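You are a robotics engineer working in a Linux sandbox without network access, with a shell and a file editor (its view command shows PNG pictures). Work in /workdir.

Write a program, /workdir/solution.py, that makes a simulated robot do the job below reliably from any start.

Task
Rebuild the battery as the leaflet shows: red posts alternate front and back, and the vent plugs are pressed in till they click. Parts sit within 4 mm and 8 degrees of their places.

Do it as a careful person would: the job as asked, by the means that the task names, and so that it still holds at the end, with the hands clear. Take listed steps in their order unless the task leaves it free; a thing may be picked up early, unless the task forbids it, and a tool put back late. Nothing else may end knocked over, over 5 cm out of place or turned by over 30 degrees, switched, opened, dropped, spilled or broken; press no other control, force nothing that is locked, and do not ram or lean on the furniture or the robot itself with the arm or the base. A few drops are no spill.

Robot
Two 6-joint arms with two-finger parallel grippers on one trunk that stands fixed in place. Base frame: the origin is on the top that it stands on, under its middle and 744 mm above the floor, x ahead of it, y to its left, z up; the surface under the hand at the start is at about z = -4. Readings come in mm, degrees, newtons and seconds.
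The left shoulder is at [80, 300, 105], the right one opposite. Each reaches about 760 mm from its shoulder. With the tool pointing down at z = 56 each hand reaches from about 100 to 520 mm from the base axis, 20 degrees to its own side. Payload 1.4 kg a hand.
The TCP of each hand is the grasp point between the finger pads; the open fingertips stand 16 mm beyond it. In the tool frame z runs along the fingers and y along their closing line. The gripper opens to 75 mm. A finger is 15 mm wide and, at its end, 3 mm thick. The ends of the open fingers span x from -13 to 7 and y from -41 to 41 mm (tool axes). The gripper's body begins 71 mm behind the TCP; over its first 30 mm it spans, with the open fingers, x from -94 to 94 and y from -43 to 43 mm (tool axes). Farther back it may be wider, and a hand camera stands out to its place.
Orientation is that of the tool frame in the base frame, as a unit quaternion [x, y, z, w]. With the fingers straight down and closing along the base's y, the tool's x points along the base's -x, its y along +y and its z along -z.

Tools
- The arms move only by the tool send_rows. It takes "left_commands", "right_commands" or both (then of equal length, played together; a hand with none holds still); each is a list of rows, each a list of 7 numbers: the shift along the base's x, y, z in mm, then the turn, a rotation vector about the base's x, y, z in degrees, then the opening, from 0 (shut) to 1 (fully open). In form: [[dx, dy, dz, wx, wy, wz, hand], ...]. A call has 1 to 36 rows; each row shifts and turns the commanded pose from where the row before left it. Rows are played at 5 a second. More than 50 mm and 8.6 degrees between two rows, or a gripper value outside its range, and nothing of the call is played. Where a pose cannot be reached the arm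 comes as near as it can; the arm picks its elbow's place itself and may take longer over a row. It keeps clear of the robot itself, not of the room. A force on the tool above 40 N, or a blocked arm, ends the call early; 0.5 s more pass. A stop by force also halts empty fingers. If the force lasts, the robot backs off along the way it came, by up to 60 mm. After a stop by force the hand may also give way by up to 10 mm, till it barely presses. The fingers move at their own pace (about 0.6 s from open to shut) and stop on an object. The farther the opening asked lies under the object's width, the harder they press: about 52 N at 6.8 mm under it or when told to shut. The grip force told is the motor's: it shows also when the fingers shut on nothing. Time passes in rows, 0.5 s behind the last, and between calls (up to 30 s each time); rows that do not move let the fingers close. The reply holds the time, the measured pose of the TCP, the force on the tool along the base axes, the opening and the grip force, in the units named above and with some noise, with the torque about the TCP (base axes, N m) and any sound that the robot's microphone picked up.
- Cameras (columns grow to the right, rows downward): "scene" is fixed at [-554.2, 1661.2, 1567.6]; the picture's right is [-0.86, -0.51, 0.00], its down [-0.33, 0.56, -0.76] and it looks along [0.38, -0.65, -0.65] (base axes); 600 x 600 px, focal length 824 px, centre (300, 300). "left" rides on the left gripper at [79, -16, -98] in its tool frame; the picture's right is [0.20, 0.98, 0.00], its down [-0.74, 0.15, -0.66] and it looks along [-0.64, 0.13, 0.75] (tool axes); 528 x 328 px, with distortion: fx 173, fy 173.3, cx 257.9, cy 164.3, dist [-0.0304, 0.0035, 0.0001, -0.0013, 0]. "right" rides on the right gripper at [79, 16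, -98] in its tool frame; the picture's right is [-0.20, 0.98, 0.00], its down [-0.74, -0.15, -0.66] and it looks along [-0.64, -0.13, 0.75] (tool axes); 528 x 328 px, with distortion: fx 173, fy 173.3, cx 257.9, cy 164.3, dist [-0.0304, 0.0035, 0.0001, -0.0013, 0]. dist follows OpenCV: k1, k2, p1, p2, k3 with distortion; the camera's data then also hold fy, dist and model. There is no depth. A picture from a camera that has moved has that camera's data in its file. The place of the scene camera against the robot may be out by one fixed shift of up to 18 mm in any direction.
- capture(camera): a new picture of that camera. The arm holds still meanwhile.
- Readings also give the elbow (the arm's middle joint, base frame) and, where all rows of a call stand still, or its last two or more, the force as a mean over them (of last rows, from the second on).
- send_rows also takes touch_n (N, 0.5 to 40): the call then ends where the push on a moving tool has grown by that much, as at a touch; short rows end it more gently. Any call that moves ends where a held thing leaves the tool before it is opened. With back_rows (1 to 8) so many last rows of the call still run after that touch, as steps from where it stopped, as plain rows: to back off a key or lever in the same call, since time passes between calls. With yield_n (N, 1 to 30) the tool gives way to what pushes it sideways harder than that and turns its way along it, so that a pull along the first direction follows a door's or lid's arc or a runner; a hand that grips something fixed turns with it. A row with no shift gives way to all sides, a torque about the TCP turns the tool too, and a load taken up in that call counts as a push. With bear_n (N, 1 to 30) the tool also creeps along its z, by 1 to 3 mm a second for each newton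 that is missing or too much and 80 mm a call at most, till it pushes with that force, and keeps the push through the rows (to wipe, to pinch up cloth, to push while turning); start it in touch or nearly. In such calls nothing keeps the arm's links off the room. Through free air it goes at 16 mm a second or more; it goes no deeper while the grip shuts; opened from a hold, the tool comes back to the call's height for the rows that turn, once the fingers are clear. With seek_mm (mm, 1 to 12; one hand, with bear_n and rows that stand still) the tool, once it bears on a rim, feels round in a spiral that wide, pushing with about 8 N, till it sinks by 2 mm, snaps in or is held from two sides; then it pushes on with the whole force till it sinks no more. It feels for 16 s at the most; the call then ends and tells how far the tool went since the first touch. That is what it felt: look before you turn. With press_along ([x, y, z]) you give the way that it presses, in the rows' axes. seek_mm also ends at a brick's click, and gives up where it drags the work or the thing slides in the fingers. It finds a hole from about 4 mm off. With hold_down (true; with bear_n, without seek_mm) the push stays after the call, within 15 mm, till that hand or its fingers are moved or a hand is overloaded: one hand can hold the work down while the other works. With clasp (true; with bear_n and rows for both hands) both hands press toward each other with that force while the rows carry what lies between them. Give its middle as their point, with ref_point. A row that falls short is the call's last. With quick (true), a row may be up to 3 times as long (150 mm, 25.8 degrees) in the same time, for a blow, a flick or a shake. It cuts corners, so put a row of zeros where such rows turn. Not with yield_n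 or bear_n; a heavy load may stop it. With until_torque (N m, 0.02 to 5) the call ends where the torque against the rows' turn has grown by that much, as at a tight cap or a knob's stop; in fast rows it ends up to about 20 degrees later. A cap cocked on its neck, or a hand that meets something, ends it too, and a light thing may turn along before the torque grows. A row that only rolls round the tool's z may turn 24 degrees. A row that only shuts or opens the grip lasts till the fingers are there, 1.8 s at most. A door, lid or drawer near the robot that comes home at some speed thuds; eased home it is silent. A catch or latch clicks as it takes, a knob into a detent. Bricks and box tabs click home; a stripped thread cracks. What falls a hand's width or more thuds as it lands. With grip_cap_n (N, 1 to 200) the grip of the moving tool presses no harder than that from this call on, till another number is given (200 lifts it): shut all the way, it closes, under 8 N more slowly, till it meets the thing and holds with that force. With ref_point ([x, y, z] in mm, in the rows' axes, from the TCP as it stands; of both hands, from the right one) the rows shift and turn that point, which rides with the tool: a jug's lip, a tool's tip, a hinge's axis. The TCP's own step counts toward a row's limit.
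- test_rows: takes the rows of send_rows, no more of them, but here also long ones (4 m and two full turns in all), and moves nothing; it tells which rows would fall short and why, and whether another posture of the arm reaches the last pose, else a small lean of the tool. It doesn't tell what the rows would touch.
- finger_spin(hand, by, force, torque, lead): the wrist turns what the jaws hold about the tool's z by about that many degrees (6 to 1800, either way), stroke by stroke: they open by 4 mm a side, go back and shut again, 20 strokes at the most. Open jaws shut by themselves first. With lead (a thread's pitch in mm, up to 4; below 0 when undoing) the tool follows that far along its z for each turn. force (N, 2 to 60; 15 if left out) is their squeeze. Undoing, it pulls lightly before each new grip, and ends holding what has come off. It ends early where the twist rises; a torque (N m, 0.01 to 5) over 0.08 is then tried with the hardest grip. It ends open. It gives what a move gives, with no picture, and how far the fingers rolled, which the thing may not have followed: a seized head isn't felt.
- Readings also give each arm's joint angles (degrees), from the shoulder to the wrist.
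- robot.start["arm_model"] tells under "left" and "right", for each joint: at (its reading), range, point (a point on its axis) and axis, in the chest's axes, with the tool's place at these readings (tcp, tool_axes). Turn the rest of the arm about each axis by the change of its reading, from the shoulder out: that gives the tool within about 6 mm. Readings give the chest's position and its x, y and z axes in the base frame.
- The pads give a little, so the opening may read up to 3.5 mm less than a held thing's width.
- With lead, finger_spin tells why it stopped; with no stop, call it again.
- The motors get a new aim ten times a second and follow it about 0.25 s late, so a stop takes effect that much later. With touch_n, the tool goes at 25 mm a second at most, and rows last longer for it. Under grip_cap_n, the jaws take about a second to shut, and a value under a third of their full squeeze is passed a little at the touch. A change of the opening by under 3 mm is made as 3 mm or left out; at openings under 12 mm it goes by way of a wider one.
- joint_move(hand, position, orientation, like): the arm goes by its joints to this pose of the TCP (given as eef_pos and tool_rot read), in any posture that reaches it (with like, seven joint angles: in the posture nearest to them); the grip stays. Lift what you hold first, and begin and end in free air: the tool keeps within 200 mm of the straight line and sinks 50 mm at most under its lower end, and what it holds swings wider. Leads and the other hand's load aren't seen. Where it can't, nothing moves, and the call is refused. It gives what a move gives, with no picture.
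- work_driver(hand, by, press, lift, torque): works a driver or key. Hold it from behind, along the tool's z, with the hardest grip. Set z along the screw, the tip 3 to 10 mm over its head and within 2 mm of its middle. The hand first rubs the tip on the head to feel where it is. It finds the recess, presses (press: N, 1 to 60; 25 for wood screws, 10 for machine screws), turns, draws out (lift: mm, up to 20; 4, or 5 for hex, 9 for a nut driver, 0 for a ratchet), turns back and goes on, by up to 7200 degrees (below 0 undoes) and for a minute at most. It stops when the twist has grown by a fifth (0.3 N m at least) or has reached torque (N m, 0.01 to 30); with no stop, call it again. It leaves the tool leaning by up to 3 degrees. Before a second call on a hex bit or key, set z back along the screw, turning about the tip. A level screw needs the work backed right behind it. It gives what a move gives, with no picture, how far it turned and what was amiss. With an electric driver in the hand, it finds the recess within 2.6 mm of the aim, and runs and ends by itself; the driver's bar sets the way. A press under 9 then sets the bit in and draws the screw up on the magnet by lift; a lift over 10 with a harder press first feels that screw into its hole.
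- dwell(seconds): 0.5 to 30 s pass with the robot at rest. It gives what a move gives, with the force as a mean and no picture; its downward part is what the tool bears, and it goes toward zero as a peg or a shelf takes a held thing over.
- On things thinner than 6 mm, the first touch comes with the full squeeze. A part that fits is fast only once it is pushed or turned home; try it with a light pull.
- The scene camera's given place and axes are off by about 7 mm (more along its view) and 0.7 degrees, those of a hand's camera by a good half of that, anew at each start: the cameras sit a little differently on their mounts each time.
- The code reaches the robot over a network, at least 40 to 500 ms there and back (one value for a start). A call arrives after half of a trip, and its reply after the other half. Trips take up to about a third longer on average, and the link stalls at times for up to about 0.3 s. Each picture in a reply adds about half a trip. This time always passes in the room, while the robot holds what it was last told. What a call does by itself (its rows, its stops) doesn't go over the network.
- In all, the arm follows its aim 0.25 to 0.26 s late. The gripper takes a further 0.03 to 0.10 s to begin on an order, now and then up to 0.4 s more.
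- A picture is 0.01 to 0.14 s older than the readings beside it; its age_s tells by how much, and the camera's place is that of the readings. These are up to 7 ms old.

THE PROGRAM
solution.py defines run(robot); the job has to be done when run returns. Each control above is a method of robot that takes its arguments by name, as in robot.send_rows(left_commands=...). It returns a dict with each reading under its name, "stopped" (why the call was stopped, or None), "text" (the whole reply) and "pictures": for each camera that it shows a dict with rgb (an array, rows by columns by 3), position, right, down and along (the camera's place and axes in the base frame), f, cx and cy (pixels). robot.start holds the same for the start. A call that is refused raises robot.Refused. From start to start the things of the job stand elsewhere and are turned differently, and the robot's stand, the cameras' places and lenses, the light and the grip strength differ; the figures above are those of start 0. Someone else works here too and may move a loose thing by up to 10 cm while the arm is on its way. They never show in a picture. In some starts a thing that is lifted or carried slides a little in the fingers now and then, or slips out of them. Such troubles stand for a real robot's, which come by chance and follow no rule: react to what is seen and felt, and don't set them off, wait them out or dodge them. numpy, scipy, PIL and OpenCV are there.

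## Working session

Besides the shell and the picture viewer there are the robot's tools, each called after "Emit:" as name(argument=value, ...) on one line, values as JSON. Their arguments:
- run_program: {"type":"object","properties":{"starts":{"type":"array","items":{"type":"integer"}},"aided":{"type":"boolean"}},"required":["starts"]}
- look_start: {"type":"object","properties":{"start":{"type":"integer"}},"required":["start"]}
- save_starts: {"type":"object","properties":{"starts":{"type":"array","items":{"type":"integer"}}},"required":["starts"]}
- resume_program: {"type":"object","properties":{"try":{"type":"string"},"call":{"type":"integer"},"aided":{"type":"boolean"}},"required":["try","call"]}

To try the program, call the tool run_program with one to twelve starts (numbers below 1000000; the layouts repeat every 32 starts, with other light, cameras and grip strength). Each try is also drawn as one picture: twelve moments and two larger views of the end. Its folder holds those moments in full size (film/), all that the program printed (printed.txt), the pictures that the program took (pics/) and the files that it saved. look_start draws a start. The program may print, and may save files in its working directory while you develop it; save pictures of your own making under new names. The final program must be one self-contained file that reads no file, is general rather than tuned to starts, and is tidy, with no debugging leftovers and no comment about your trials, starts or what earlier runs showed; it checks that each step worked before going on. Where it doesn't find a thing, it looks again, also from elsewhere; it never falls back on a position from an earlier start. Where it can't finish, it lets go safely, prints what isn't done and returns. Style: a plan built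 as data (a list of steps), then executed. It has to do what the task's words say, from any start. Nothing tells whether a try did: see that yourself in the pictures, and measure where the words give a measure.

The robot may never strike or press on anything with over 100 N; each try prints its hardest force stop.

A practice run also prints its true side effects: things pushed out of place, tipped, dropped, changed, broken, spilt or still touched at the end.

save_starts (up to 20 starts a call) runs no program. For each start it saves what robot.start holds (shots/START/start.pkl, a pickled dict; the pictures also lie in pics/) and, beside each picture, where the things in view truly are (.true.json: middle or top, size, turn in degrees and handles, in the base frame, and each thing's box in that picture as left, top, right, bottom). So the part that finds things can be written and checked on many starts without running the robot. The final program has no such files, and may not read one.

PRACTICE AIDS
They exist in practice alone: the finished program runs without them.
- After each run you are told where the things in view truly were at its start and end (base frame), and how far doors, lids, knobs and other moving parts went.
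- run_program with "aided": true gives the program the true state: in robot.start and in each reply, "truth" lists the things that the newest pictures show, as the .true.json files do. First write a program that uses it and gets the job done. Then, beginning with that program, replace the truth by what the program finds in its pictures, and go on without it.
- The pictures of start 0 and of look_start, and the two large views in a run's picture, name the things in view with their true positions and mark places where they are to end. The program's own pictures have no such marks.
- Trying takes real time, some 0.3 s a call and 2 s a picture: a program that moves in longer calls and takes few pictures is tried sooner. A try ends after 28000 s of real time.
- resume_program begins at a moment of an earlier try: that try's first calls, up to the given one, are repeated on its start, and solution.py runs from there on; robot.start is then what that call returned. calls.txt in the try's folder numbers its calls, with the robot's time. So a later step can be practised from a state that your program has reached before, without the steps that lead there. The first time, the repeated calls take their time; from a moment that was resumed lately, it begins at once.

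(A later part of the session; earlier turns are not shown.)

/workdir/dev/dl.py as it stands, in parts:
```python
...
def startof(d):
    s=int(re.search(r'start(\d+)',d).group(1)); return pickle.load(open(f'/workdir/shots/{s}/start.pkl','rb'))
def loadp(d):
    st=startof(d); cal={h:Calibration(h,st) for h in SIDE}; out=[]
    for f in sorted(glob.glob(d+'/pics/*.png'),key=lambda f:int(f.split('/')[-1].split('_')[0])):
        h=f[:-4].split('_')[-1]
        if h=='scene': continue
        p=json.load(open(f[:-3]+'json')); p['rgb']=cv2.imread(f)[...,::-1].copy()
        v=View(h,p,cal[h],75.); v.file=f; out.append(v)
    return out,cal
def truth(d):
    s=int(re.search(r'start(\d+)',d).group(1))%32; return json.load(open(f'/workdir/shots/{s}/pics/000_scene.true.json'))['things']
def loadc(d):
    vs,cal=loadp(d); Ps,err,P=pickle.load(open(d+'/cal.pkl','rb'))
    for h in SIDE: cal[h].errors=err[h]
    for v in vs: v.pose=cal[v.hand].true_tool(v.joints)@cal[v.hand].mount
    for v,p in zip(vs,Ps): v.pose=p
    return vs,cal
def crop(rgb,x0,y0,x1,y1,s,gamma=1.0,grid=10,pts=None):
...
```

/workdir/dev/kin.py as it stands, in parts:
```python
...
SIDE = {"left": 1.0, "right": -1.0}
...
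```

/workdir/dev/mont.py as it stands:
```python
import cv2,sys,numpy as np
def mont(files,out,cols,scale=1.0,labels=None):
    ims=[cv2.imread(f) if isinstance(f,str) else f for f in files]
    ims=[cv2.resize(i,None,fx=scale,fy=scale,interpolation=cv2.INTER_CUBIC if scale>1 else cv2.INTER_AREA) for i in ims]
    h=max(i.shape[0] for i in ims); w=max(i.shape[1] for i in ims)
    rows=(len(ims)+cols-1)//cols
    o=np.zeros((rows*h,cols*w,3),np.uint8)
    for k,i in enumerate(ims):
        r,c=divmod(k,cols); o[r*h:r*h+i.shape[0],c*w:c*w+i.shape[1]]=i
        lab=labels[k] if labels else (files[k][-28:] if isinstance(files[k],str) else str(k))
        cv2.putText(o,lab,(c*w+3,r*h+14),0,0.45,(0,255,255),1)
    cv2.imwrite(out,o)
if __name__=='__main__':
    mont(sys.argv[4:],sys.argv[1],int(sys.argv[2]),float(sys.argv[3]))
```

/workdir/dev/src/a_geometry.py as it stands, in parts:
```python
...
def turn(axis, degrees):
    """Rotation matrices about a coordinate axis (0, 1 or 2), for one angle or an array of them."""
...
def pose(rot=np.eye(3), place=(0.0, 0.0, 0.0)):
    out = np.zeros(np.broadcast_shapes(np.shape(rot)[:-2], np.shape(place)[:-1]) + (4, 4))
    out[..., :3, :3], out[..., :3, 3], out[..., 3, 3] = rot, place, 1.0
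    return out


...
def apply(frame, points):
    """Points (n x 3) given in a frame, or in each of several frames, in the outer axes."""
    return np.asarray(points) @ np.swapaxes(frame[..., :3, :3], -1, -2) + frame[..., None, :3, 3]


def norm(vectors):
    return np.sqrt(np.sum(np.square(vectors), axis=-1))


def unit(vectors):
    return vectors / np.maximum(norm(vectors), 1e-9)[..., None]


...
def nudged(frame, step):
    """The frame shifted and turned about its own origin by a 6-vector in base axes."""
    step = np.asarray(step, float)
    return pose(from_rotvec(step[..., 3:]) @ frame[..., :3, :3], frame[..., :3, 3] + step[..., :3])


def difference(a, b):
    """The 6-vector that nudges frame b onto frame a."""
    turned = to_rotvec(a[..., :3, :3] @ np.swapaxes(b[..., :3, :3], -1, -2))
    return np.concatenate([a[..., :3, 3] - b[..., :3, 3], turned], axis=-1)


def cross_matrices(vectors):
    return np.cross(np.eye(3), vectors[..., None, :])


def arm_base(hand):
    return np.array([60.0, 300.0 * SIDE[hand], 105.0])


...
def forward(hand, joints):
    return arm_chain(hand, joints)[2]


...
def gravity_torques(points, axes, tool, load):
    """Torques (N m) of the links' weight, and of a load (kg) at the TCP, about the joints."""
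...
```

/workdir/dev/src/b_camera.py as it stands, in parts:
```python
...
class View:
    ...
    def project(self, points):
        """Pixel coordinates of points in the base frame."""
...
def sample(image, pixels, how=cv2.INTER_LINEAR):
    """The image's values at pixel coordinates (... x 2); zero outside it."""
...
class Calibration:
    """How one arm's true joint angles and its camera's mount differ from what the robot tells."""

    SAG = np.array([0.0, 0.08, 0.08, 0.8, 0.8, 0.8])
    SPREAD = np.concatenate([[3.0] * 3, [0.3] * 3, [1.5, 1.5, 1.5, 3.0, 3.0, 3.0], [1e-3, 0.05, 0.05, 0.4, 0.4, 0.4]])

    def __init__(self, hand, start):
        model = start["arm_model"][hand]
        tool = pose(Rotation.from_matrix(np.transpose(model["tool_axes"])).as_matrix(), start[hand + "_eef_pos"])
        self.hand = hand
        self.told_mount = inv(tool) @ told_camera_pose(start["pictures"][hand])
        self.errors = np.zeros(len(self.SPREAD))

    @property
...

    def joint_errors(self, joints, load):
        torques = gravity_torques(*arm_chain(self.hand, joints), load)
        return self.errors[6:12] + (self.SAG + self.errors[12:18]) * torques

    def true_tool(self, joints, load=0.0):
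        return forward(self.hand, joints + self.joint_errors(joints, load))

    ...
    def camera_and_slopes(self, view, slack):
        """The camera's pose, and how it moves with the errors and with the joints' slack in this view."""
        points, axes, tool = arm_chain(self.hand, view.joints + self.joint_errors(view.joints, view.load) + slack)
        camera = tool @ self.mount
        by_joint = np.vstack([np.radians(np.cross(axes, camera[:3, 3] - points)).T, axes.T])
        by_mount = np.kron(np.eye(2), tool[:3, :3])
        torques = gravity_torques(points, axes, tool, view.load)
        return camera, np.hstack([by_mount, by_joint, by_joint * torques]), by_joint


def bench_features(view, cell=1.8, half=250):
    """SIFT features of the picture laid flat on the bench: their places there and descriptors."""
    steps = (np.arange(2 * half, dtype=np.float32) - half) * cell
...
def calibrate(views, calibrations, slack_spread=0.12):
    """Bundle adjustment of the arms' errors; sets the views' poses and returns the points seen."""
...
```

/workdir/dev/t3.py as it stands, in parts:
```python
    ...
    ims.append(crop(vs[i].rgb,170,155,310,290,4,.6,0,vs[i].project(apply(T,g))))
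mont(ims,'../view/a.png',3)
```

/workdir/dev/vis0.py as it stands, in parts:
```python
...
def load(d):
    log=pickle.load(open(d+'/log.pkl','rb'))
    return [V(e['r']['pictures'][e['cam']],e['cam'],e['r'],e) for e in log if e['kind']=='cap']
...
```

View /workdir/view/a.png

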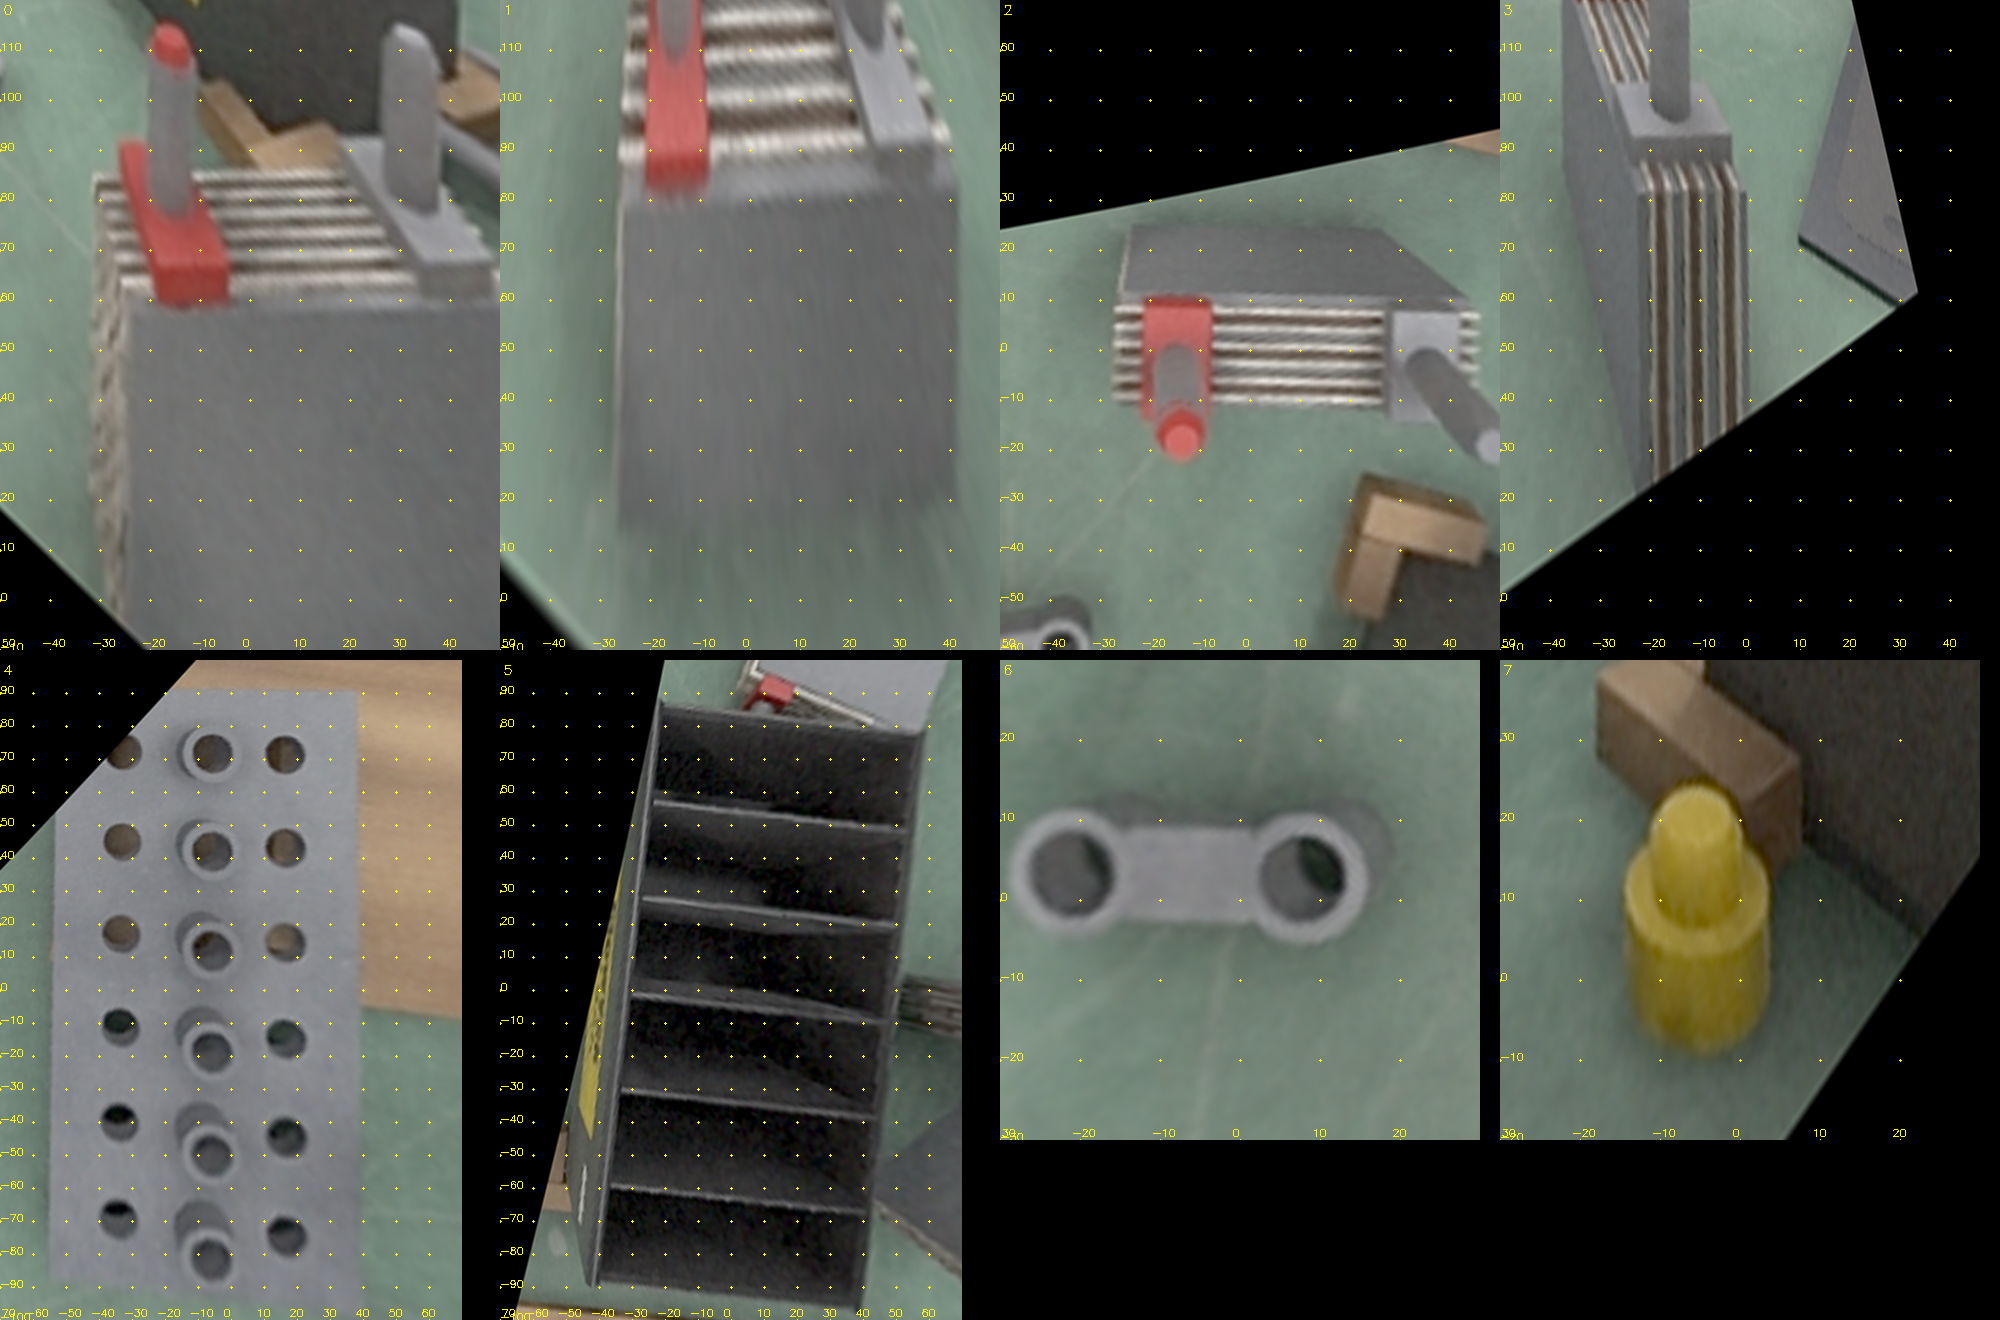

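```bash
cd /workdir/dev; cat > t4.py <<'E'
from dl import *
ims=[];st=[]
for s in range(32):
    d=pickle.load(open(f'/workdir/shots/{s}/start.pkl','rb'))
    for h in SIDE:
        a=cv2.GaussianBlur(d['pictures'][h]['rgb'][:200].astype(np.float32),(0,0),.8)+6
        L=np.log(a); r=L[...,0]-L[...,1]; b=L[...,2]-L[...,1]; g=(r<-.15)&(b<-.08)&(b>-.5)
        if g.sum()<2000: continue
        m=np.median(L[g],axis=0); st.append([s,np.exp(m[1])-6,m[0]-m[1],m[2]-m[1],d['pictures'][h]['f']])
        w=(a[...,1]>150)&(abs(r)<.2)&(abs(b)<.2)
        st[-1]+=[np.median(r[w]),np.median(b[w])] if w.sum()>500 else [np.nan]*2
        ims.append((r-(m[0]-m[1])-.38,b-(m[2]-m[1])-.24,L[...,1]-m[1],a-6))
st=np.array(st); print(np.nanpercentile(st,[0,10,50,90,100],axis=0)); print(np.nanstd(st[:,5:7],axis=0),np.nanstd(st[:,5:7]-st[:,2:4],axis=0))
r,b,l,a=[np.concatenate([i[k].reshape(200*528,-1) for i in ims]) for k in range(4)]
def hist(x,y,xr,yr):
    X=np.clip(((x[:,0]-xr[0])/(xr[1]-xr[0])*400).astype(int),0,399);Y=np.clip(((yr[1]-y[:,0])/(yr[1]-yr[0])*400).astype(int),0,399);k=Y*400+X
    n=np.bincount(k,minlength=160000); c=np.stack([np.bincount(k,a[:,i],160000) for i in (2,1,0)],1)/np.maximum(n,1)[:,None]
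    c=c/np.maximum(c.max(1,keepdims=True),1)*np.clip(np.log1p(n)/9,0,1)[:,None]*255
    im=cv2.resize(c.reshape(400,400,3).astype(np.uint8),None,fx=2,fy=2)
    for u in np.arange(-3,3,.25):
        X=int((u-xr[0])/(xr[1]-xr[0])*800);Y=int((yr[1]-u)/(yr[1]-yr[0])*800); cv2.putText(im,str(u),(X-10,795),0,.35,(255,255,255)); cv2.putText(im,str(u),(0,Y),0,.35,(255,255,255))
        for w in np.arange(-3,3,.25): cv2.circle(im,(X,int((yr[1]-w)/(yr[1]-yr[0])*800)),1,(255,255,255))
    return im
mont([hist(r,b,(-1.5,1.8),(-2,1)),hist(r,l,(-.8,1),(-2.5,1.2))],'../view/a.png',2)
E
python3 t4.py
```

```text
[[  0.    86.47  -0.36  -0.24 173.    -0.17  -0.17]
 [  3.    96.17  -0.27  -0.2  173.    -0.01  -0.09]
 [ 15.5  110.08  -0.23  -0.17 173.     0.03  -0.06]
 [ 28.   131.16  -0.19  -0.14 173.     0.06  -0.02]
 [ 31.   148.02  -0.16  -0.12 173.     0.11   0.01]]
[0.05 0.03] [0.04 0.02]
```

View /workdir/view/a.png

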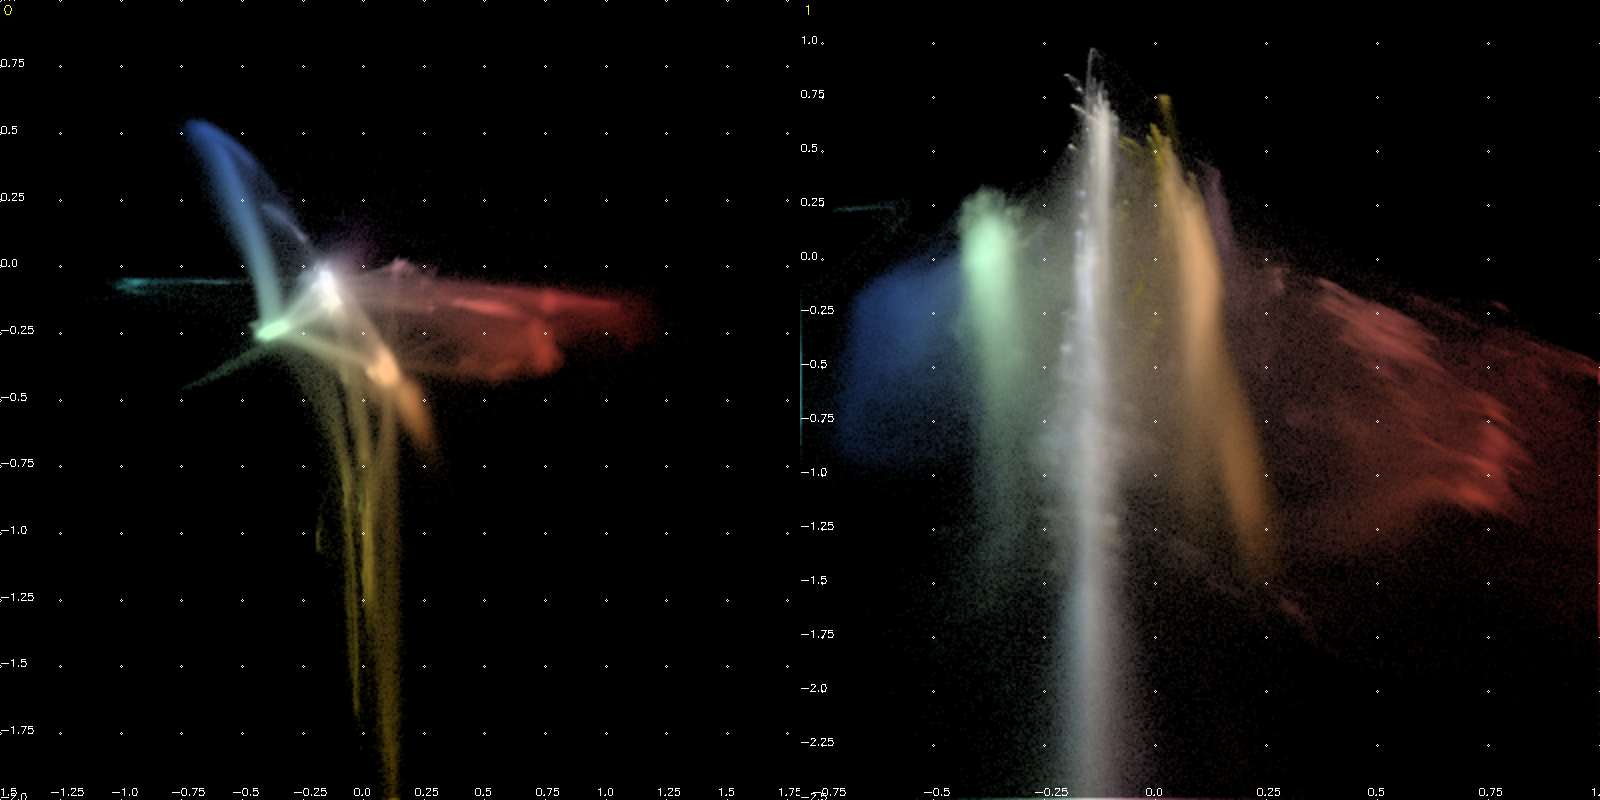

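```bash
cd /workdir/dev; cat > src/c_shapes.py <<'E'

# --------------------------------------------------------------------------------------------------
# Colours and the shapes of the parts
# --------------------------------------------------------------------------------------------------

GREEN, WOOD, YELLOW, RED, GREY, BLACK, WHITE, STRIPED = range(8)
BENCH_TINT = np.array([-0.23, 0.0, -0.17])


def ramp(value, low, high):
    return np.clip((value - low) / (high - low), 0.0, 1.0)


def bench_light(rgb):
    """Log colour that a grey as bright as the bench has in this picture; None if little bench shows."""
    logs = np.log(cv2.blur(rgb, (3, 3))[::3, ::3].astype(np.float32) + 6.0).reshape(-1, 3)
    red, blue = logs[:, 0] - logs[:, 1], logs[:, 2] - logs[:, 1]
    green = (red < -0.1) & (blue < -0.05) & (red + blue < -0.27) & (red + blue > -0.6) & (logs[:, 1] > 3.9)
    return np.median(logs[green], axis=0) - BENCH_TINT if green.sum() > 400 else None


def colour_classes(rgb, light):
    """How well colours (... x 3) fit each of the classes, from 0 to 1."""
    logs = np.log(rgb.astype(np.float32) + 6.0) - light.astype(np.float32)
    level = logs[..., 1]
    red, blue = logs[..., 0] - level, logs[..., 2] - level
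    lit = ramp(level, -1.9, -1.4)
    green = ramp(-red - 0.7 * blue, 0.13, 0.25) * ramp(-red, 0.06, 0.14) * ramp(blue, -0.5, -0.35) * lit
    yellow = ramp(-blue - 1.3 * np.maximum(red, 0.05), 0.2, 0.4) * lit
    reddish = ramp(red + 0.55 * np.minimum(blue, 0.0), 0.18, 0.42) * ramp(level + red, -1.5, -1.0)
    wood = ramp(red - blue, 0.28, 0.45) * ramp(red, 0.06, 0.16) * (1 - yellow) * (1 - reddish) * lit
    dull = (1 - green) * (1 - wood) * (1 - yellow) * (1 - reddish) * ramp(red - blue, -0.4, -0.22)
    grey = dull * ramp(blue, -0.2, -0.1)
    black, white = ramp(-level, 0.75, 1.15), ramp(level, 0.25, 0.45)
    return np.stack([green, wood, yellow, reddish, grey * ramp(level, -1.5, -1.0), dull * black,
                     dull * white * ramp(red - blue, 0.0, 0.05), dull * lit], -1)


class Shape:
    """A rigid thing made of boxes and round pieces, with the edges and colours that show in pictures."""

    def __init__(self, spacing):
        self.spacing = spacing
        self.solids = np.zeros((0, 12, 4))
        self.edges = np.zeros((0, 14))
        self.rounds = np.zeros((0, 5))
        self.skin = np.zeros((0, 7))

    def _steps(self, low, high, spacing=None):
        count = max(1, round(abs(high - low) / (spacing or self.spacing)))
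        return low + (np.arange(count) + 0.5) * (high - low) / count

    def _add(self, table, *columns):
        count = max(len(np.atleast_2d(column)) for column in columns)
        rows = np.hstack([np.broadcast_to(c, (count, np.atleast_2d(c).shape[1])) for c in columns])
        setattr(self, table, np.vstack([getattr(self, table), rows]))

    def _spokes(self, radius):
        angles = self._steps(0.0, 2 * np.pi, min(self.spacing / radius, 0.6))
        return np.column_stack([np.cos(angles), np.sin(angles), 0 * angles])

    def line(self, start, end, face, beyond, colour, darker=0):
        """An edge of a face; darker is 1 where it is darker beyond the edge, -1 where it is lighter."""
        start, along = np.array(start, float), np.subtract(end, start)
        self._add("edges", start + self._steps(0.0, norm(along))[:, None] * unit(along), unit(along), face, beyond,
                  colour, darker)

    def circle(self, centre, radius, colour, face=UP, hole=False):
        spokes = self._spokes(radius)
        self._add("edges", centre + radius * spokes, np.cross(UP, spokes), face, -spokes if hole else spokes,
                  colour, int(hole))
        if hole:
            self.skin = self.skin[norm(self.skin[:, :3] - centre) > radius + 0.5]

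    def box(self, low, high, colours, edges=True):
        """A box; colours is one colour, or those of the faces across x, y and z."""
        ends, colours, axes = np.array([low, high], float), np.broadcast_to(colours, 3), np.eye(3)
        planes = np.column_stack([np.vstack([-axes, axes]), np.concatenate([-ends[0], ends[1]])])
        self.solids = np.vstack([self.solids, [np.tile(planes, (2, 1))]])
        for a, b, c in ((0, 1, 2), (1, 2, 0), (2, 0, 1)):
            for i in (0, 1):
                face = (2 * i - 1) * axes[a]
                u, v = np.meshgrid(*(self._steps(*ends[:, k], 1.5 * self.spacing) for k in (b, c)))
                self._add("skin", ends[i, a] * axes[a] + u.reshape(-1, 1) * axes[b] + v.reshape(-1, 1) * axes[c],
                          face, colours[a])
                for j in (0, 1) if edges else ():
                    corner = ends[i, a] * axes[a] + ends[j, b] * axes[b]
                    self.line(corner + ends[0, c] * axes[c], corner + ends[1, c] * axes[c], face,
                              (2 * j - 1) * axes[b], max(colours[a], colours[b]))

    def round(self, x, y, low, high, radius, colour, top_radius=None, rims=(True, True)):
        """An upright cylinder or cone; rims tells whether its lower and upper rim show as edges."""
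        top_radius = radius if top_radius is None else top_radius
        slope = (radius - top_radius) / (high - low)
        sides = unit(turn(2, np.arange(10) * 36.0)[..., 0] + slope * UP)
        planes = np.column_stack([sides, sides @ [x, y, low] + 0.97 * radius * norm(sides[:, :2])])
        self.solids = np.vstack([self.solids, [np.vstack([planes, [0, 0, -1, -low], [0, 0, 1, high]])]])
        spokes = self._spokes(radius)
        for z in self._steps(low, high, 0.7 * self.spacing):
            self._add("rounds", [x, y, z], radius - slope * (z - low), colour)
        for z in self._steps(low, high):
            self._add("skin", [x, y, z] + (radius - slope * (z - low)) * spokes[::2], spokes[::2], colour)
        for z, size, face, shows in ((low, radius, -UP, rims[0]), (high, top_radius, UP, rims[1])):
            self._add("skin", [x, y, z] + 0.8 * size * spokes[::2], face, colour)
            if shows:
                self.circle(np.array([x, y, z]), size, colour, face)

    def finish(self):
        """Drops the skin that lies inside the thing and notes its extent."""
        lifted = self.skin[:, :3] + 0.5 * self.skin[:, 3:6]
        self.skin = self.skin[self.distance(lifted) > 0.0]
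        points = np.vstack([self.skin[:, :3], self.edges[:, :3]])
        self.low, self.high, self.radius = points.min(0), points.max(0), norm(points).max()
        return self

    def distance(self, points):
        """A lower bound of how far points (n x 3, in the thing's axes) lie outside it."""
        return (points @ self.solids[:, :, :3].transpose(0, 2, 1) - self.solids[:, None, :, 3]).max(2).min(0)

    def hides(self, eye, points):
        """Which points cannot be seen from the eye because of this thing (all in its own axes)."""
        normals, offsets = self.solids[:, :, :3], self.solids[:, :, 3] - 0.4
        rate = (points - eye).astype(np.float32) @ normals.transpose(1, 2, 0).astype(np.float32)
        crossing = (offsets - normals @ eye).T[:, None, :].astype(np.float32) / np.where(rate == 0, 1e-9, rate)
        enter = np.where(rate < 0, crossing, 0.0).max(0)
        return (enter < np.minimum(np.where(rate >= 0, crossing, 1.0).min(0), 1.0)).any(1)

    def outline(self, eye):
        """Edge points that face the eye: places, tangents, outward directions, colours, darker flags."""
        edges, rounds = self.edges, self.rounds
        sight = unit(eye - edges[:, :3])
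        first, second = np.sum(sight * edges[:, 6:9], 1), np.sum(sight * edges[:, 9:12], 1)
        outward = (first[:, None] * edges[:, 9:12] * (first > 0)[:, None]
                   + np.where(first > 0, 0.0, second)[:, None] * edges[:, 6:9])
        shown = (first > 0.08) | ((second > 0.08) & (edges[:, 13] == 0))
        flat = (eye - rounds[:, :3]) * [1, 1, 0]
        near = np.minimum(rounds[:, 3] / np.maximum(norm(flat), 1e-6), 1.0)[:, None]
        side = np.sqrt(1 - near ** 2) * np.cross(UP, unit(flat))
        spokes = np.vstack([near * unit(flat) + side, near * unit(flat) - side])
        rounds = np.vstack([rounds, rounds])
        return (np.vstack([edges[shown, :3], rounds[:, :3] + rounds[:, 3:4] * spokes]),
                np.vstack([edges[shown, 3:6], np.broadcast_to(UP, spokes.shape)]),
                np.vstack([outward[shown], spokes]),
                np.concatenate([edges[shown, 12], rounds[:, 4]]).astype(int),
                np.concatenate([edges[shown, 13], np.zeros(len(rounds))]))

E
cat > src/e_fit.py <<'E'

# --------------------------------------------------------------------------------------------------
# Fitting shapes to pictures
# --------------------------------------------------------------------------------------------------


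@dataclass(eq=False)
class Thing:
    shape: Shape
    pose: np.ndarray
    score: float = 0.0
    tries: int = 0

    @property
    def place(self):
        return self.pose[:3, 3]


def in_sight(view, points, things):
    """Which points (base frame) show in the view, given the things that may stand in the way."""
    eye = view.pose[:3, 3]
    shown = sample(view.clear, view.project(points), cv2.INTER_NEAREST) > 0
    sight, depth = unit(points - eye), norm(points - eye)
    for thing in things:
        centre = thing.place - eye
        along = np.clip(sight @ centre, 0.0, depth)
        near = np.flatnonzero(shown & (norm(sight * along[:, None] - centre) < thing.shape.radius + 1.0))
        if len(near):
            local = apply(inv(thing.pose), np.vstack([eye, points[near]]))
            shown[near] = ~thing.shape.hides(local[0], local[1:])
    return shown


def edge_clues(view, thing, others, spread, limit):
    """For the thing's visible edge points: how they move across the edge (px) with its pose, and the
    offsets and strengths of the likeliest edges that the picture shows near each."""
    points, tangents, outward, colours, darker = thing.shape.outline(apply(inv(thing.pose), [view.pose[:3, 3]])[0])
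    rot = thing.pose[:3, :3]
    points = apply(thing.pose, points)
    pick = np.flatnonzero(in_sight(view, points, [thing, *others]))
    pick = pick[np.unique(np.linspace(0, len(pick) - 1, min(limit, len(pick))).astype(int))]
    if len(pick) < 4:
        return None
    points, colours, darker = points[pick], colours[pick], darker[pick]
    steps = np.stack([0 * points, tangents[pick] @ rot.T, unit(outward[pick]) @ rot.T, *(0 * points + a for a in np.eye(3))])
    moved = view.project(points + 0.1 * steps)
    pixels, moved = moved[0], 10.0 * (moved[1:] - moved[0])
    along = unit(moved[0])
    across = along[:, ::-1] * [1, -1]
    across *= np.where(np.sum(across * moved[1], 1) < 0, -1, 1)[:, None]
    by_shift = np.sum(moved[2:] * across, 2).T
    slopes = np.hstack([by_shift, np.radians(np.cross(points - thing.place, by_shift))])

    reach = np.clip(2.5 * np.percentile(norm(slopes @ spread), 85), 2.0, 24.0) + 2.0
    pitch = 0.5 if reach < 9.0 else 1.0
    offsets = np.arange(-round(reach / pitch), round(reach / pitch) + 1) * pitch
    lines = pixels[:, None] + offsets[:, None] * across[:, None]
    profile = np.mean([sample(view.rgb, lines + side * along[:, None]) for side in (-0.8, 0.0, 0.8)], 0, np.float32)
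    change = ndimage.gaussian_filter1d(profile, 0.55 / pitch, axis=1, order=1, mode="nearest") / pitch
    lighter = change.mean(2)
    steepness = np.sqrt(lighter ** 2 + 1.5 * np.sum((change - lighter[..., None]) ** 2, 2))
    before, here, after = steepness[:, :-2], steepness[:, 1:-1], steepness[:, 2:]
    peak = (here > before) & (here >= after) & (sample(view.clear, lines[:, 1:-1], cv2.INTER_NEAREST) > 0)
    row, column = np.nonzero(peak)
    inside = profile[row, np.maximum(column + 1 - round(1.5 / pitch), 0)]
    match = colour_classes(inside, view.light)[np.arange(len(row)), colours[row]]
    contrast = (here[peak] / (1.5 + 0.03 * profile[row, column + 1].mean(1))) ** 2
    strength = np.zeros_like(here)
    strength[peak] = (contrast / (1.0 + contrast) * (0.25 + 0.75 * match)
                      * np.where(darker[row] * lighter[row, column + 1] > 0, 0.3, 1.0))
    places = offsets[1:-1] + pitch * np.clip(0.5 * (before - after) / np.minimum(before + after - 2 * here, -1e-6), -1, 1)
    best = np.argsort(-strength * (1.0 - 0.3 * np.abs(places) / reach), axis=1)[:, :5]
    weight = np.minimum(norm(moved[0]) / norm(by_shift), 1.0)
    return slopes, np.take_along_axis(places, best, 1), np.take_along_axis(strength, best, 1), weight


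def fit(thing, views, spread, others=(), limit=450):
    """The thing moved to where its edges best meet those in the views, with the share that does as score.

    spread holds the standard deviations of its pose: six in base axes, or the columns of a matrix."""
    spread = np.diag(spread) if np.ndim(spread) == 1 else spread
    found, state = Thing(thing.shape, thing.pose), np.zeros(spread.shape[1])
    chance = np.random.default_rng(0)
    for share, draws in ((1.0, 500), (0.3, 100), (0.0, 1)):
        clues = [edge_clues(view, found, others, share * spread, max(60, limit // len(views))) for view in views]
        if not any(clues):
            return Thing(thing.shape, thing.pose)
        slopes, places, strengths, weights = (np.concatenate(c).astype(np.float32) for c in zip(*filter(None, clues)))
        slopes = slopes @ spread.astype(np.float32)
        places, strengths = (places + (slopes @ state)[:, None]).T[:, None].astype(np.float32), strengths.T[:, None]
        weights *= min(1.0, 60.0 / weights.sum())

        def agreement(states, blur):
            misses = places - (states @ slopes.T).astype(np.float32)
            return strengths * np.exp(np.maximum(-0.5 * (misses / np.float32(blur)) ** 2, -30.0))

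        def merit(states, blur):
            return agreement(states, blur).max(0) @ weights - 0.3 * np.sum(states ** 2, 1)

        blur = float(np.clip(0.45 * share * np.median(norm(slopes)), 0.8, 3.0))
        states = state + share * chance.normal(size=(draws, len(state))) * np.linspace(0, 1.7, draws)[:, None] ** 0.5
        states = states[np.argsort(-merit(states, blur))[:10]]
        for blur in np.geomspace(blur, 0.6, 9):
            votes = agreement(states, blur)
            aims = np.sum(votes ** 2 * places, 0) / (np.sum(votes ** 2, 0) + 1e-12)
            pulls = (votes.max(0) * weights / blur ** 2)[:, None, :] * slopes.T
            states = np.linalg.solve(pulls @ slopes + 0.6 * np.eye(len(state)), pulls @ aims[..., None])[..., 0]
        state = states[np.argmax(merit(states, 0.8))]
        found = Thing(thing.shape, nudged(thing.pose, spread @ state),
                      float(agreement(state[None], 0.9).max(0)[0] @ weights / weights.sum()))
    return found


def colour_match(thing, views, others=()):
    """The share of the thing's visible skin that has the right colour, each colour weighing alike."""
    skin = thing.shape.skin
    points, normals = apply(thing.pose, skin[:, :3]), skin[:, 3:6] @ thing.pose[:3, :3].T
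    colours, right, seen = skin[:, 6].astype(int), np.zeros(8), np.zeros(8)
    for view in views:
        facing = np.sum(unit(view.pose[:3, 3] - points) * normals, 1)
        pick = np.flatnonzero(facing > 0.15)
        pick = pick[in_sight(view, points[pick], [thing, *others])]
        classes = colour_classes(sample(view.rgb, view.project(points[pick])), view.light)
        right += np.bincount(colours[pick], facing[pick] * classes[np.arange(len(pick)), colours[pick]], 8)
        seen += np.bincount(colours[pick], facing[pick], 8)
    return float(np.sum(right / np.sqrt(seen + 1e-6)) / max(np.sqrt(seen).sum(), 1.0))

E
cat > par.py <<'E'
from dl import *
def pack(t=11.5,w=37,h=70,sw=7,st=11,sh=5,py=25,pr=4.5,tz=105,tr=3,top=110):
    s=Shape(5.0); o=55
    s.box((-t,-w,-o),(t,w,h-o),(GREY,STRIPED,STRIPED))
    for y,c in ((py,RED),(-py,GREY)):
        s.box((-st,y-sw,h-o),(st,y+sw,h+sh-o),c); s.round(0,y,h+sh-o,tz-o,pr,GREY,rims=(c==RED,False)); s.round(0,y,tz-o,top-o,pr,c,tr,rims=(c==RED,True))
    return s.finish()
def lid(l=93,w=46.5,top=4,hr=6,nr=8,ni=5.5,nt=12,py=25,pitch=29,bot=-12):
    s=Shape(6.0); s.box((-l,-w,bot),(l,w,top),GREY)
    for x in (np.arange(6)-2.5)*pitch:
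        s.round(x,0,top,nt,nr,GREY); s.circle(np.array([x,0,nt]),ni,GREY,hole=True)
        for y in(-py,py): s.circle(np.array([x,y,top]),hr,GREY,hole=True)
    return s.finish()
def link(h=5.5,r=8,ri=5.5,bw=6,bl=-4,bt=4,p=14.5):
    s=Shape(2.5); s.box((-9,-bw,bl),(9,bw,bt),GREY,edges=False)
    for y in(-1,1):
        for z,f in((bl,-1),(bt,1)): s.line((-9,y*bw,z),(9,y*bw,z),f*UP,(0,y,0),GREY)
    for x in(-p,p):
        s.round(x,0,-h,h,r,GREY)
        for f in(-1,1): s.circle(np.array([x,0,f*h]),ri,GREY,f*UP,hole=True)
    return s.finish()
def plug(r=9,z=0.5,sr=5.5,cz=-8.5,tr=4.5,top=10.5):
    s=Shape(2.0); s.round(0,0,z,top,r,YELLOW); s.round(0,0,cz,z,sr,YELLOW,rims=(False,False)); s.round(0,0,-10.5,cz,tr,YELLOW,sr,rims=(True,False)); return s.finish()
def cover(r=9,h=11.2):
    s=Shape(2.0); s.round(0,0,-h,h,r,RED); return s.finish()
def case(l=89,w=42.5,h=88,wall=3,pt=1,pitch=29,ll=55,l0=20,l1=65):
    s=Shape(8.0); s.box((-l,-w,-h),(l,w,0),BLACK)
    for k in range(6):
        a,b=(k-3)*pitch+pt,(k-2)*pitch-pt; v=w-wall
        s.line((a,-v,0),(a,v,0),UP,(1,0,0),BLACK,1); s.line((b,-v,0),(b,v,0),UP,(-1,0,0),BLACK,1)
        for y in(-1,1): s.line((a,y*v,0),(b,y*v,0),UP,(0,-y,0),BLACK,1)
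    for x in(-1,1): s.line((x*ll,-w,-l1),(x*ll,-w,-l0),(0,-1,0),(x,0,0),YELLOW,1)
    for z,f in((-l1,-1),(-l0,1)): s.line((-ll,-w,z),(ll,-w,z),(0,-1,0),f*UP,YELLOW,1)
    return s.finish()
def prep(vs):
    for h in SIDE:
        a=np.array([v.rgb for v in vs if v.hand==h]).astype(np.int16); g=(a.max(3)<110)&(a.max(3)-a.min(3)<14)
        m=1-cv2.dilate((g.mean(0)>0.8).astype(np.uint8),np.ones((5,5)))
        for v in vs:
            if v.hand==h: v.clear=m; l=bench_light(v.rgb); v.light=last=l if l is not None else last
def near(vs,p,n):
    ok=[v for v in vs if in_sight(v,np.array([p]),[])[0]]
    return sorted(ok,key=lambda v:norm(v.pose[:3,3]-p))[:n]
E
cat >> dl.py <<'E'
def overlay(v,things,size=330,focus=None,pad=12,g=.7):
    pts=[]
    for t in things:
        P=apply(t.pose,t.shape.outline(apply(inv(t.pose),[v.pose[:3,3]])[0])[0]); pts.append(v.project(P[in_sight(v,P,things)]))
    if focus is False: return crop(v.rgb,0,0,528,328,size/528,g,0,np.vstack(pts+[np.zeros((0,2))]))
    f=v.project(apply(things[0].pose,things[0].shape.skin[:,:3])); c=(f.min(0)+f.max(0))/2; r=min(160,int((f.max(0)-f.min(0)).max()/2+pad))
    x0=int(np.clip(c[0]-r,0,528-2*r));y0=int(np.clip(c[1]-r,0,328-2*r))
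    return crop(v.rgb,x0,y0,x0+2*r,y0+2*r,size/(2*r),g,0,np.vstack(pts))
E
cat > t5.py <<'E'
from par import *
SH={'lead plate pack':pack(),'battery lid':lid(),'lead link':link(),'vent plug':plug(),'plus terminal cover':cover()}
for d in sys.argv[1:]:
    vs,cal=loadc(d); vs=vs[:42] if '007' in d else vs; prep(vs); ims=[]; print(d)
    for t in truth(d):
        if t['tilt']>0 or t['name'] not in SH: continue
        T=pose(turn(2,t['yaw']),t['centre']); out=[]
        for h in SIDE:
            w=near([v for v in vs if v.hand==h and norm(v.pose[:3,3]-T[:3,3])<560],T[:3,3],10)
            if len(w)<4: continue
            t0=time.time(); f=max((fit(Thing(SH[t['name']],T@pose(turn(2,a))),w,[5,5,5,1,1,3]) for a in((0,180) if 'pack' in t['name'] else (0,))),key=lambda f:f.score)
            out+=[h,difference(f.pose,T).round(1),round(f.score,2),round(colour_match(f,w),2),round(time.time()-t0,2)]
        print(t['name'][-5:],T[:3,3],*out)
E
python3 t5.py ../runs/007_start22 ../runs/006_start2
```

```text
../runs/007_start22
 pack [602. 149.  52.] left [ 11.1  -8.   -4.2   0.9  -0.4 179.5] 0.68 0.94 0.11 right [  11.5   -8.2   -4.7   -0.1    0.1 -179.9] 0.65 0.93 0.1
 pack [ 409. -203.   52.] left [  6.2  -4.5  -2.2   1.1  -0.2 179.8] 0.58 0.79 0.12 right [  6.2  -4.7  -1.2   0.9  -0.5 178.8] 0.68 0.88 0.27
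 pack [203.  35.  52.] left [  9.8  -1.3   1.5   0.9  -0.3 178.9] 0.65 0.89 0.19 right [  9.2  -2.9   1.5   1.3   0.5 178.8] 0.67 0.91 0.17
 pack [ 428. -137.   52.] left [  6.6  -5.   -1.4   1.   -0.2 178.5] 0.63 0.9 0.13 right [  6.9  -5.9  -2.    0.7   0.2 178.9] 0.63 0.86 0.18
 pack [131. 142.  52.] left [ 11.8  -0.2   2.7   0.   -0.5 179.1] 0.62 0.91 0.13 right [ 11.2  -0.7   1.3   1.    0.3 179.6] 0.65 0.94 0.13
 link [  74. -551.    3.] right [ 0.4 -0.3  1.3 -0.   0.4 -0.3] 0.77 0.89 0.06
 link [152. -84.   3.] left [ 7.7 -0.7 -0.3 -0.1  0.2 -0.6] 0.76 0.89 0.07 right [ 7.3 -1.1  0.1 -0.3  0.3 -1.1] 0.71 0.85 0.08
 link [ 155. -173.    3.] left [ 5.7 -1.9 -1.  -0.1 -0.1 -0.7] 0.67 0.81 0.06 right [ 5.6 -1.7  0.2  0.2 -0.1 -0.4] 0.74 0.86 0.07
 link [ 441. -339.    9.] right [ 3.3 -6.4 -4.1  0.   0.1 -0.2] 0.75 0.87 0.09
 link [  58. -172.    3.] left [ 5.2 -0.1  0.5 -0.4  0.3 -0.8] 0.8 0.89 0.05 right [ 5.5  0.1  1.4  0.   0.4 -0.9] 0.74 0.9 0.07
cover [ 339. -338.   14.] left [ 0.3  0.4  3.6 -0.2 -0.2 -0. ] 0.31 0.21 0.04 right [ 3.9 -4.  -3.5  0.2 -0.1 -0. ] 0.9 0.98 0.09
 plug [ 299. -349.   16.] left [ 3.2 -3.1 -2.6  0.1  0.1  0. ] 0.38 0.3 0.04 right [ 3.3 -3.5 -3.6  0.2  0.2  0. ] 0.77 0.86 0.09
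 plug [ 295. -389.   16.] right [ 2.7 -3.4 -3.7 -0.1  0.2 -0. ] 0.81 0.9 0.09
../runs/006_start2
 pack [323. 201.  54.] left [  -5.9    8.    -7.9   -1.7    0.3 -178.7] 0.68 0.94 0.19 right [  -6.1    6.5   -6.8   -1.1    0.1 -178.7] 0.71 0.92 0.12
 pack [187.   6.  46.] left [  -3.5    3.    -5.5   -0.6   -0.1 -179.2] 0.69 0.93 0.17 right [  -3.7    2.4   -5.1   -1.3    0.1 -179. ] 0.68 0.91 0.17
 pack [509. 249.  46.] left [  -5.5   11.1  -11.4   -0.8   -0.7 -178.8] 0.7 0.92 0.17
 pack [433.  32.  46.] left [  -1.4    7.8   -9.2   -0.5   -0.2 -178.8] 0.68 0.92 0.18 right [  -1.9    7.5   -9.7   -1.     0.1 -179.2] 0.63 0.92 0.21
y lid [ 441. -412.   17.] right [  6.    4.3 -12.6  -0.2   0.7   1.5] 0.75 1.0 0.1
 link [ 144. -279.   -4.] right [ 0.6 -0.8 -5.4 -0.1  0.1  1.6] 0.7 0.92 0.09
 link [413. -41.  -4.] left [ -1.3   7.  -10.4  -0.2  -0.    1.2] 0.73 0.9 0.09 right [ -2.    7.1 -10.    0.1  -0.1   0.6] 0.67 0.85 0.09
 link [182. -97.  -4.] left [-2.3  2.5 -5.6  0.   0.2  1.4] 0.72 0.92 0.07 right [-2.3  2.2 -5.5  0.1  0.1  1. ] 0.71 0.96 0.09
 link [ 246. -372.    2.] right [ 3.9  0.8 -6.4 -0.1  0.   1.4] 0.74 0.95 0.09
 link [ 172. -372.   -4.] right [ 3.3 -1.4 -5.9 -0.2  0.2  0.9] 0.72 0.92 0.08
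cover [ 450. -230.    8.] right [  2.6   6.4 -12.4  -0.1  -0.4   0. ] 0.91 0.98 0.08
 plug [421. -89.   1.] left [-0.2  6.6 -0.9 -0.3 -0.3  0. ] 0.55 0.87 0.08 right [ -0.2   6.6 -11.5   0.2   0.1   0. ] 0.78 0.97 0.08
 plug [ 349. -294.    9.] right [ 2.8  3.5 -9.8 -0.1 -0.3  0. ] 0.85 0.97 0.08
 plug [ 350. -334.    9.] right [ 3.8  3.4 -9.7 -0.  -0.2 -0. ] 0.82 0.96 0.08
```

```bash
cd /workdir/dev; python3 - <<'E'
s=open('src/b_camera.py').read()
s=s.replace('''    SPREAD = np.concatenate([[3.0] * 3, [0.3] * 3, [1.5, 1.5, 1.5, 3.0, 3.0, 3.0], [1e-3, 0.05, 0.05, 0.4, 0.4, 0.4]])
''','''    SPREAD = np.ravel([[3.0, 3.0, 3.0, 0.3, 0.3, 0.3],          # the camera's mount
                       [1.5, 1.5, 1.5, 3.0, 3.0, 3.0],          # the joints' zeros
                       [0.01, 0.05, 0.05, 0.4, 0.4, 0.4],       # their sag, in degrees for each N m
                       [5.0, 5.0, 5.0, 1.0, 1.0, 0.01]])        # the arm's foot
''')
s=s.replace('''    def joint_errors(''','''    @property
    def foot(self):
        base = pose(place=arm_base(self.hand))
        return nudged(base, self.errors[18:]) @ inv(base)

    def joint_errors(''')
s=s.replace("return forward(self.hand, joints + self","return self.foot @ forward(self.hand, joints + self")
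s=s.replace('''        camera = tool @ self.mount
        by_joint''','''        torques = gravity_torques(points, axes, tool, view.load)
        points, axes, tool = apply(self.foot, points), axes @ self.foot[:3, :3].T, self.foot @ tool
        camera = tool @ self.mount
        by_foot = np.eye(6)
        by_foot[:3, 3:] = np.radians(cross_matrices(points[0] - camera[:3, 3]))
        by_joint''')
s=s.replace('''        torques = gravity_torques(points, axes, tool, view.load)
        return camera, np.hstack([by_mount, by_joint, by_joint * torques]), by_joint''','''        return camera, np.hstack([by_mount, by_joint, by_joint * torques, by_foot]), by_joint''')
open('src/b_camera.py','w').write(s)
E
cat > t2.py <<'E'
from par import *
SH={'lead plate pack':pack(),'battery lid':lid(),'lead link':link(),'vent plug':plug(),'plus terminal cover':cover()}
for d in sys.argv[1:]:
    vs,cal=loadp(d)
    if '007' in d: vs=vs[:42]
    prep(vs)
    t=time.time(); P=calibrate(vs,cal,0.12); st,miss,vi,H=calibrate.debug
    print(d,time.time()-t,len(P),np.median(miss)); print(st[:48].reshape(2,24))
    sl=st[48:].reshape(-1,6); print('slack',sl.std(0))
    A=[];B=[]
    for t in truth(d):
        if t['tilt']>0 or t['name'] not in SH: continue
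        T=pose(turn(2,t['yaw']+180),t['centre']); w=near(vs,T[:3,3],12)
        f=fit(Thing(SH[t['name']],T),w,[8,8,8,1,1,3]); f=fit(f,w,[3,3,3,1,1,3])
        if f.score>.6: A.append(f.place);B.append(T[:3,3])
    A=np.array(A);B=np.array(B); R=Rotation.align_vectors(B-B.mean(0),A-A.mean(0))[0].as_matrix(); G=pose(R,B.mean(0)-R@A.mean(0))
    print(len(A),'resid',(apply(G,A)-B).std(0),'scale',np.sqrt(A.var(0).sum()/B.var(0).sum()))
    for h in SIDE:
        b=pose(place=arm_base(h)); v=[v for v in vs if v.hand==h][0]
        print(h,'foot',difference(G@cal[h].foot@b,b),'tcp err at start',difference(G@cal[h].true_tool(v.joints),forward(h,v.joints)))
    pickle.dump(([v.pose for v in vs],{h:cal[h].errors for h in SIDE},G),open(d+'/cal.pkl','wb'))
print(np.sqrt(np.diag(np.linalg.inv(H)))[:24])
E
python3 t2.py ../runs/006_start{20,2,29} ../runs/007_start22
```

```text
../runs/006_start20 13.95885682106018 1312 0.30849653214181794
[[-0.98  3.21  0.75  0.01 -0.28 -0.05  0.39  0.35 -0.1   0.94 -1.21 -2.02  0.   -0.03  0.01 -0.4   0.09  0.01  4.75  3.65  8.36 -0.4  -0.57  0.  ]
 [-2.66 -2.99  1.87 -0.01 -0.53  0.03  0.67  0.5  -0.42  6.31 -1.26  2.32  0.   -0.04 -0.01 -0.07  0.3  -0.07 25.06  5.27  7.57 -0.76 -0.58  0.  ]]
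slack [0.1  0.03 0.04 0.06 0.09 0.07]
15 resid [0.43 0.35 0.39] scale 1.0003241728102579
left foot [ 5.    1.07 -2.57 -0.27 -1.07 -0.09] tcp err at start [-0.11  1.13 -0.55 -1.5   0.85 -1.68]
right foot [24.63  2.72 -4.6  -0.63 -1.08 -0.09] tcp err at start [-1.38  0.65  2.92 -1.93  5.98  2.92]
../runs/006_start2 12.64907693862915 1691 0.2792303334673164
[[-3.18  1.64  0.7  -0.11 -0.2  -0.   -0.88 -0.07 -0.52  2.59  1.61 -2.58  0.   -0.03  0.   -0.38  0.28 -0.02 14.01 -4.45  2.27 -0.31  0.79 -0.  ]
 [ 0.12 -0.74 -1.14  0.4   0.48 -0.03 -0.67  0.13  0.11 -1.    0.05  4.61  0.   -0.04  0.   -0.61  0.12 -0.07 -4.14  4.04 10.85 -0.31  0.62 -0.  ]]
slack [0.1  0.03 0.03 0.04 0.06 0.06]
14 resid [0.25 0.32 0.79] scale 0.999137305603318
left foot [ 8.73 -4.75 -9.07 -0.12 -1.18  0.65] tcp err at start [-1.57  0.52 -1.37  1.5   1.58 -2.88]
right foot [-3.34  3.6  -3.1  -0.11 -1.35  0.65] tcp err at start [-1.12 -0.11 -0.18 -0.   -1.47  4.55]
../runs/006_start29 14.712706804275513 1534 0.2673178319118703
[[-3.04  1.66 -0.65  0.24  0.21 -0.03 -1.05  0.19 -0.41  3.07  2.26  0.06  0.   -0.04  0.   -0.4   0.13 -0.02 12.3   0.48  3.81 -0.45 -1.7  -0.  ]
 [ 5.38 -2.47 -2.57  0.18 -0.23  0.05 -0.53  0.72  0.51  4.97 -0.82  2.15  0.   -0.04 -0.   -0.23  0.03 -0.04 19.62  7.38  7.9  -0.86 -2.36 -0.  ]]
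slack [0.11 0.05 0.04 0.06 0.08 0.07]
11 resid [0.37 0.3  0.55] scale 0.9982278190742891
left foot [11.35 -2.49 -5.51 -0.32 -1.05  0.43] tcp err at start [-1.31  0.61  0.56  2.01  2.47 -0.64]
right foot [23.04  4.56 -2.78 -0.72 -1.71  0.43] tcp err at start [-1.06  0.    3.   -1.51  5.15  2.03]
../runs/007_start22 6.580681324005127 622 0.22094455725564302
[[-2.93  0.8   4.92 -0.16 -0.13 -0.01 -0.3   0.11  0.22 -3.87  0.62  0.23  0.   -0.03 -0.   -0.44  0.12  0.02 -9.5   1.72  1.73 -0.21  0.52 -0.  ]
 [ 0.67 -0.   -3.05  0.02  0.23  0.   -0.25  0.02 -0.39 -1.16 -0.03 -0.27  0.   -0.03 -0.   -0.5   0.07  0.01 -2.35  1.75  0.22 -0.13  0.83 -0.  ]]
slack [0.08 0.03 0.02 0.03 0.04 0.05]
12 resid [0.27 0.41 0.87] scale 1.001374545947945
left foot [-14.83   0.1   -1.33  -0.36  -0.9    0.2 ] tcp err at start [-0.87  1.13 -3.76  0.24 -3.74  0.15]
right foot [-5.35  0.23 -1.06 -0.28 -0.59  0.2 ] tcp err at start [-0.31  0.28 -0.62 -0.31 -1.42 -0.29]
[0.31 0.66 0.84 0.04 0.06 0.29 0.18 0.27 0.56 0.42 0.07 0.3  0.01 0.02 0.05 0.21 0.26 0.4  1.56 1.52 2.54 0.2  0.27 0.01]
```

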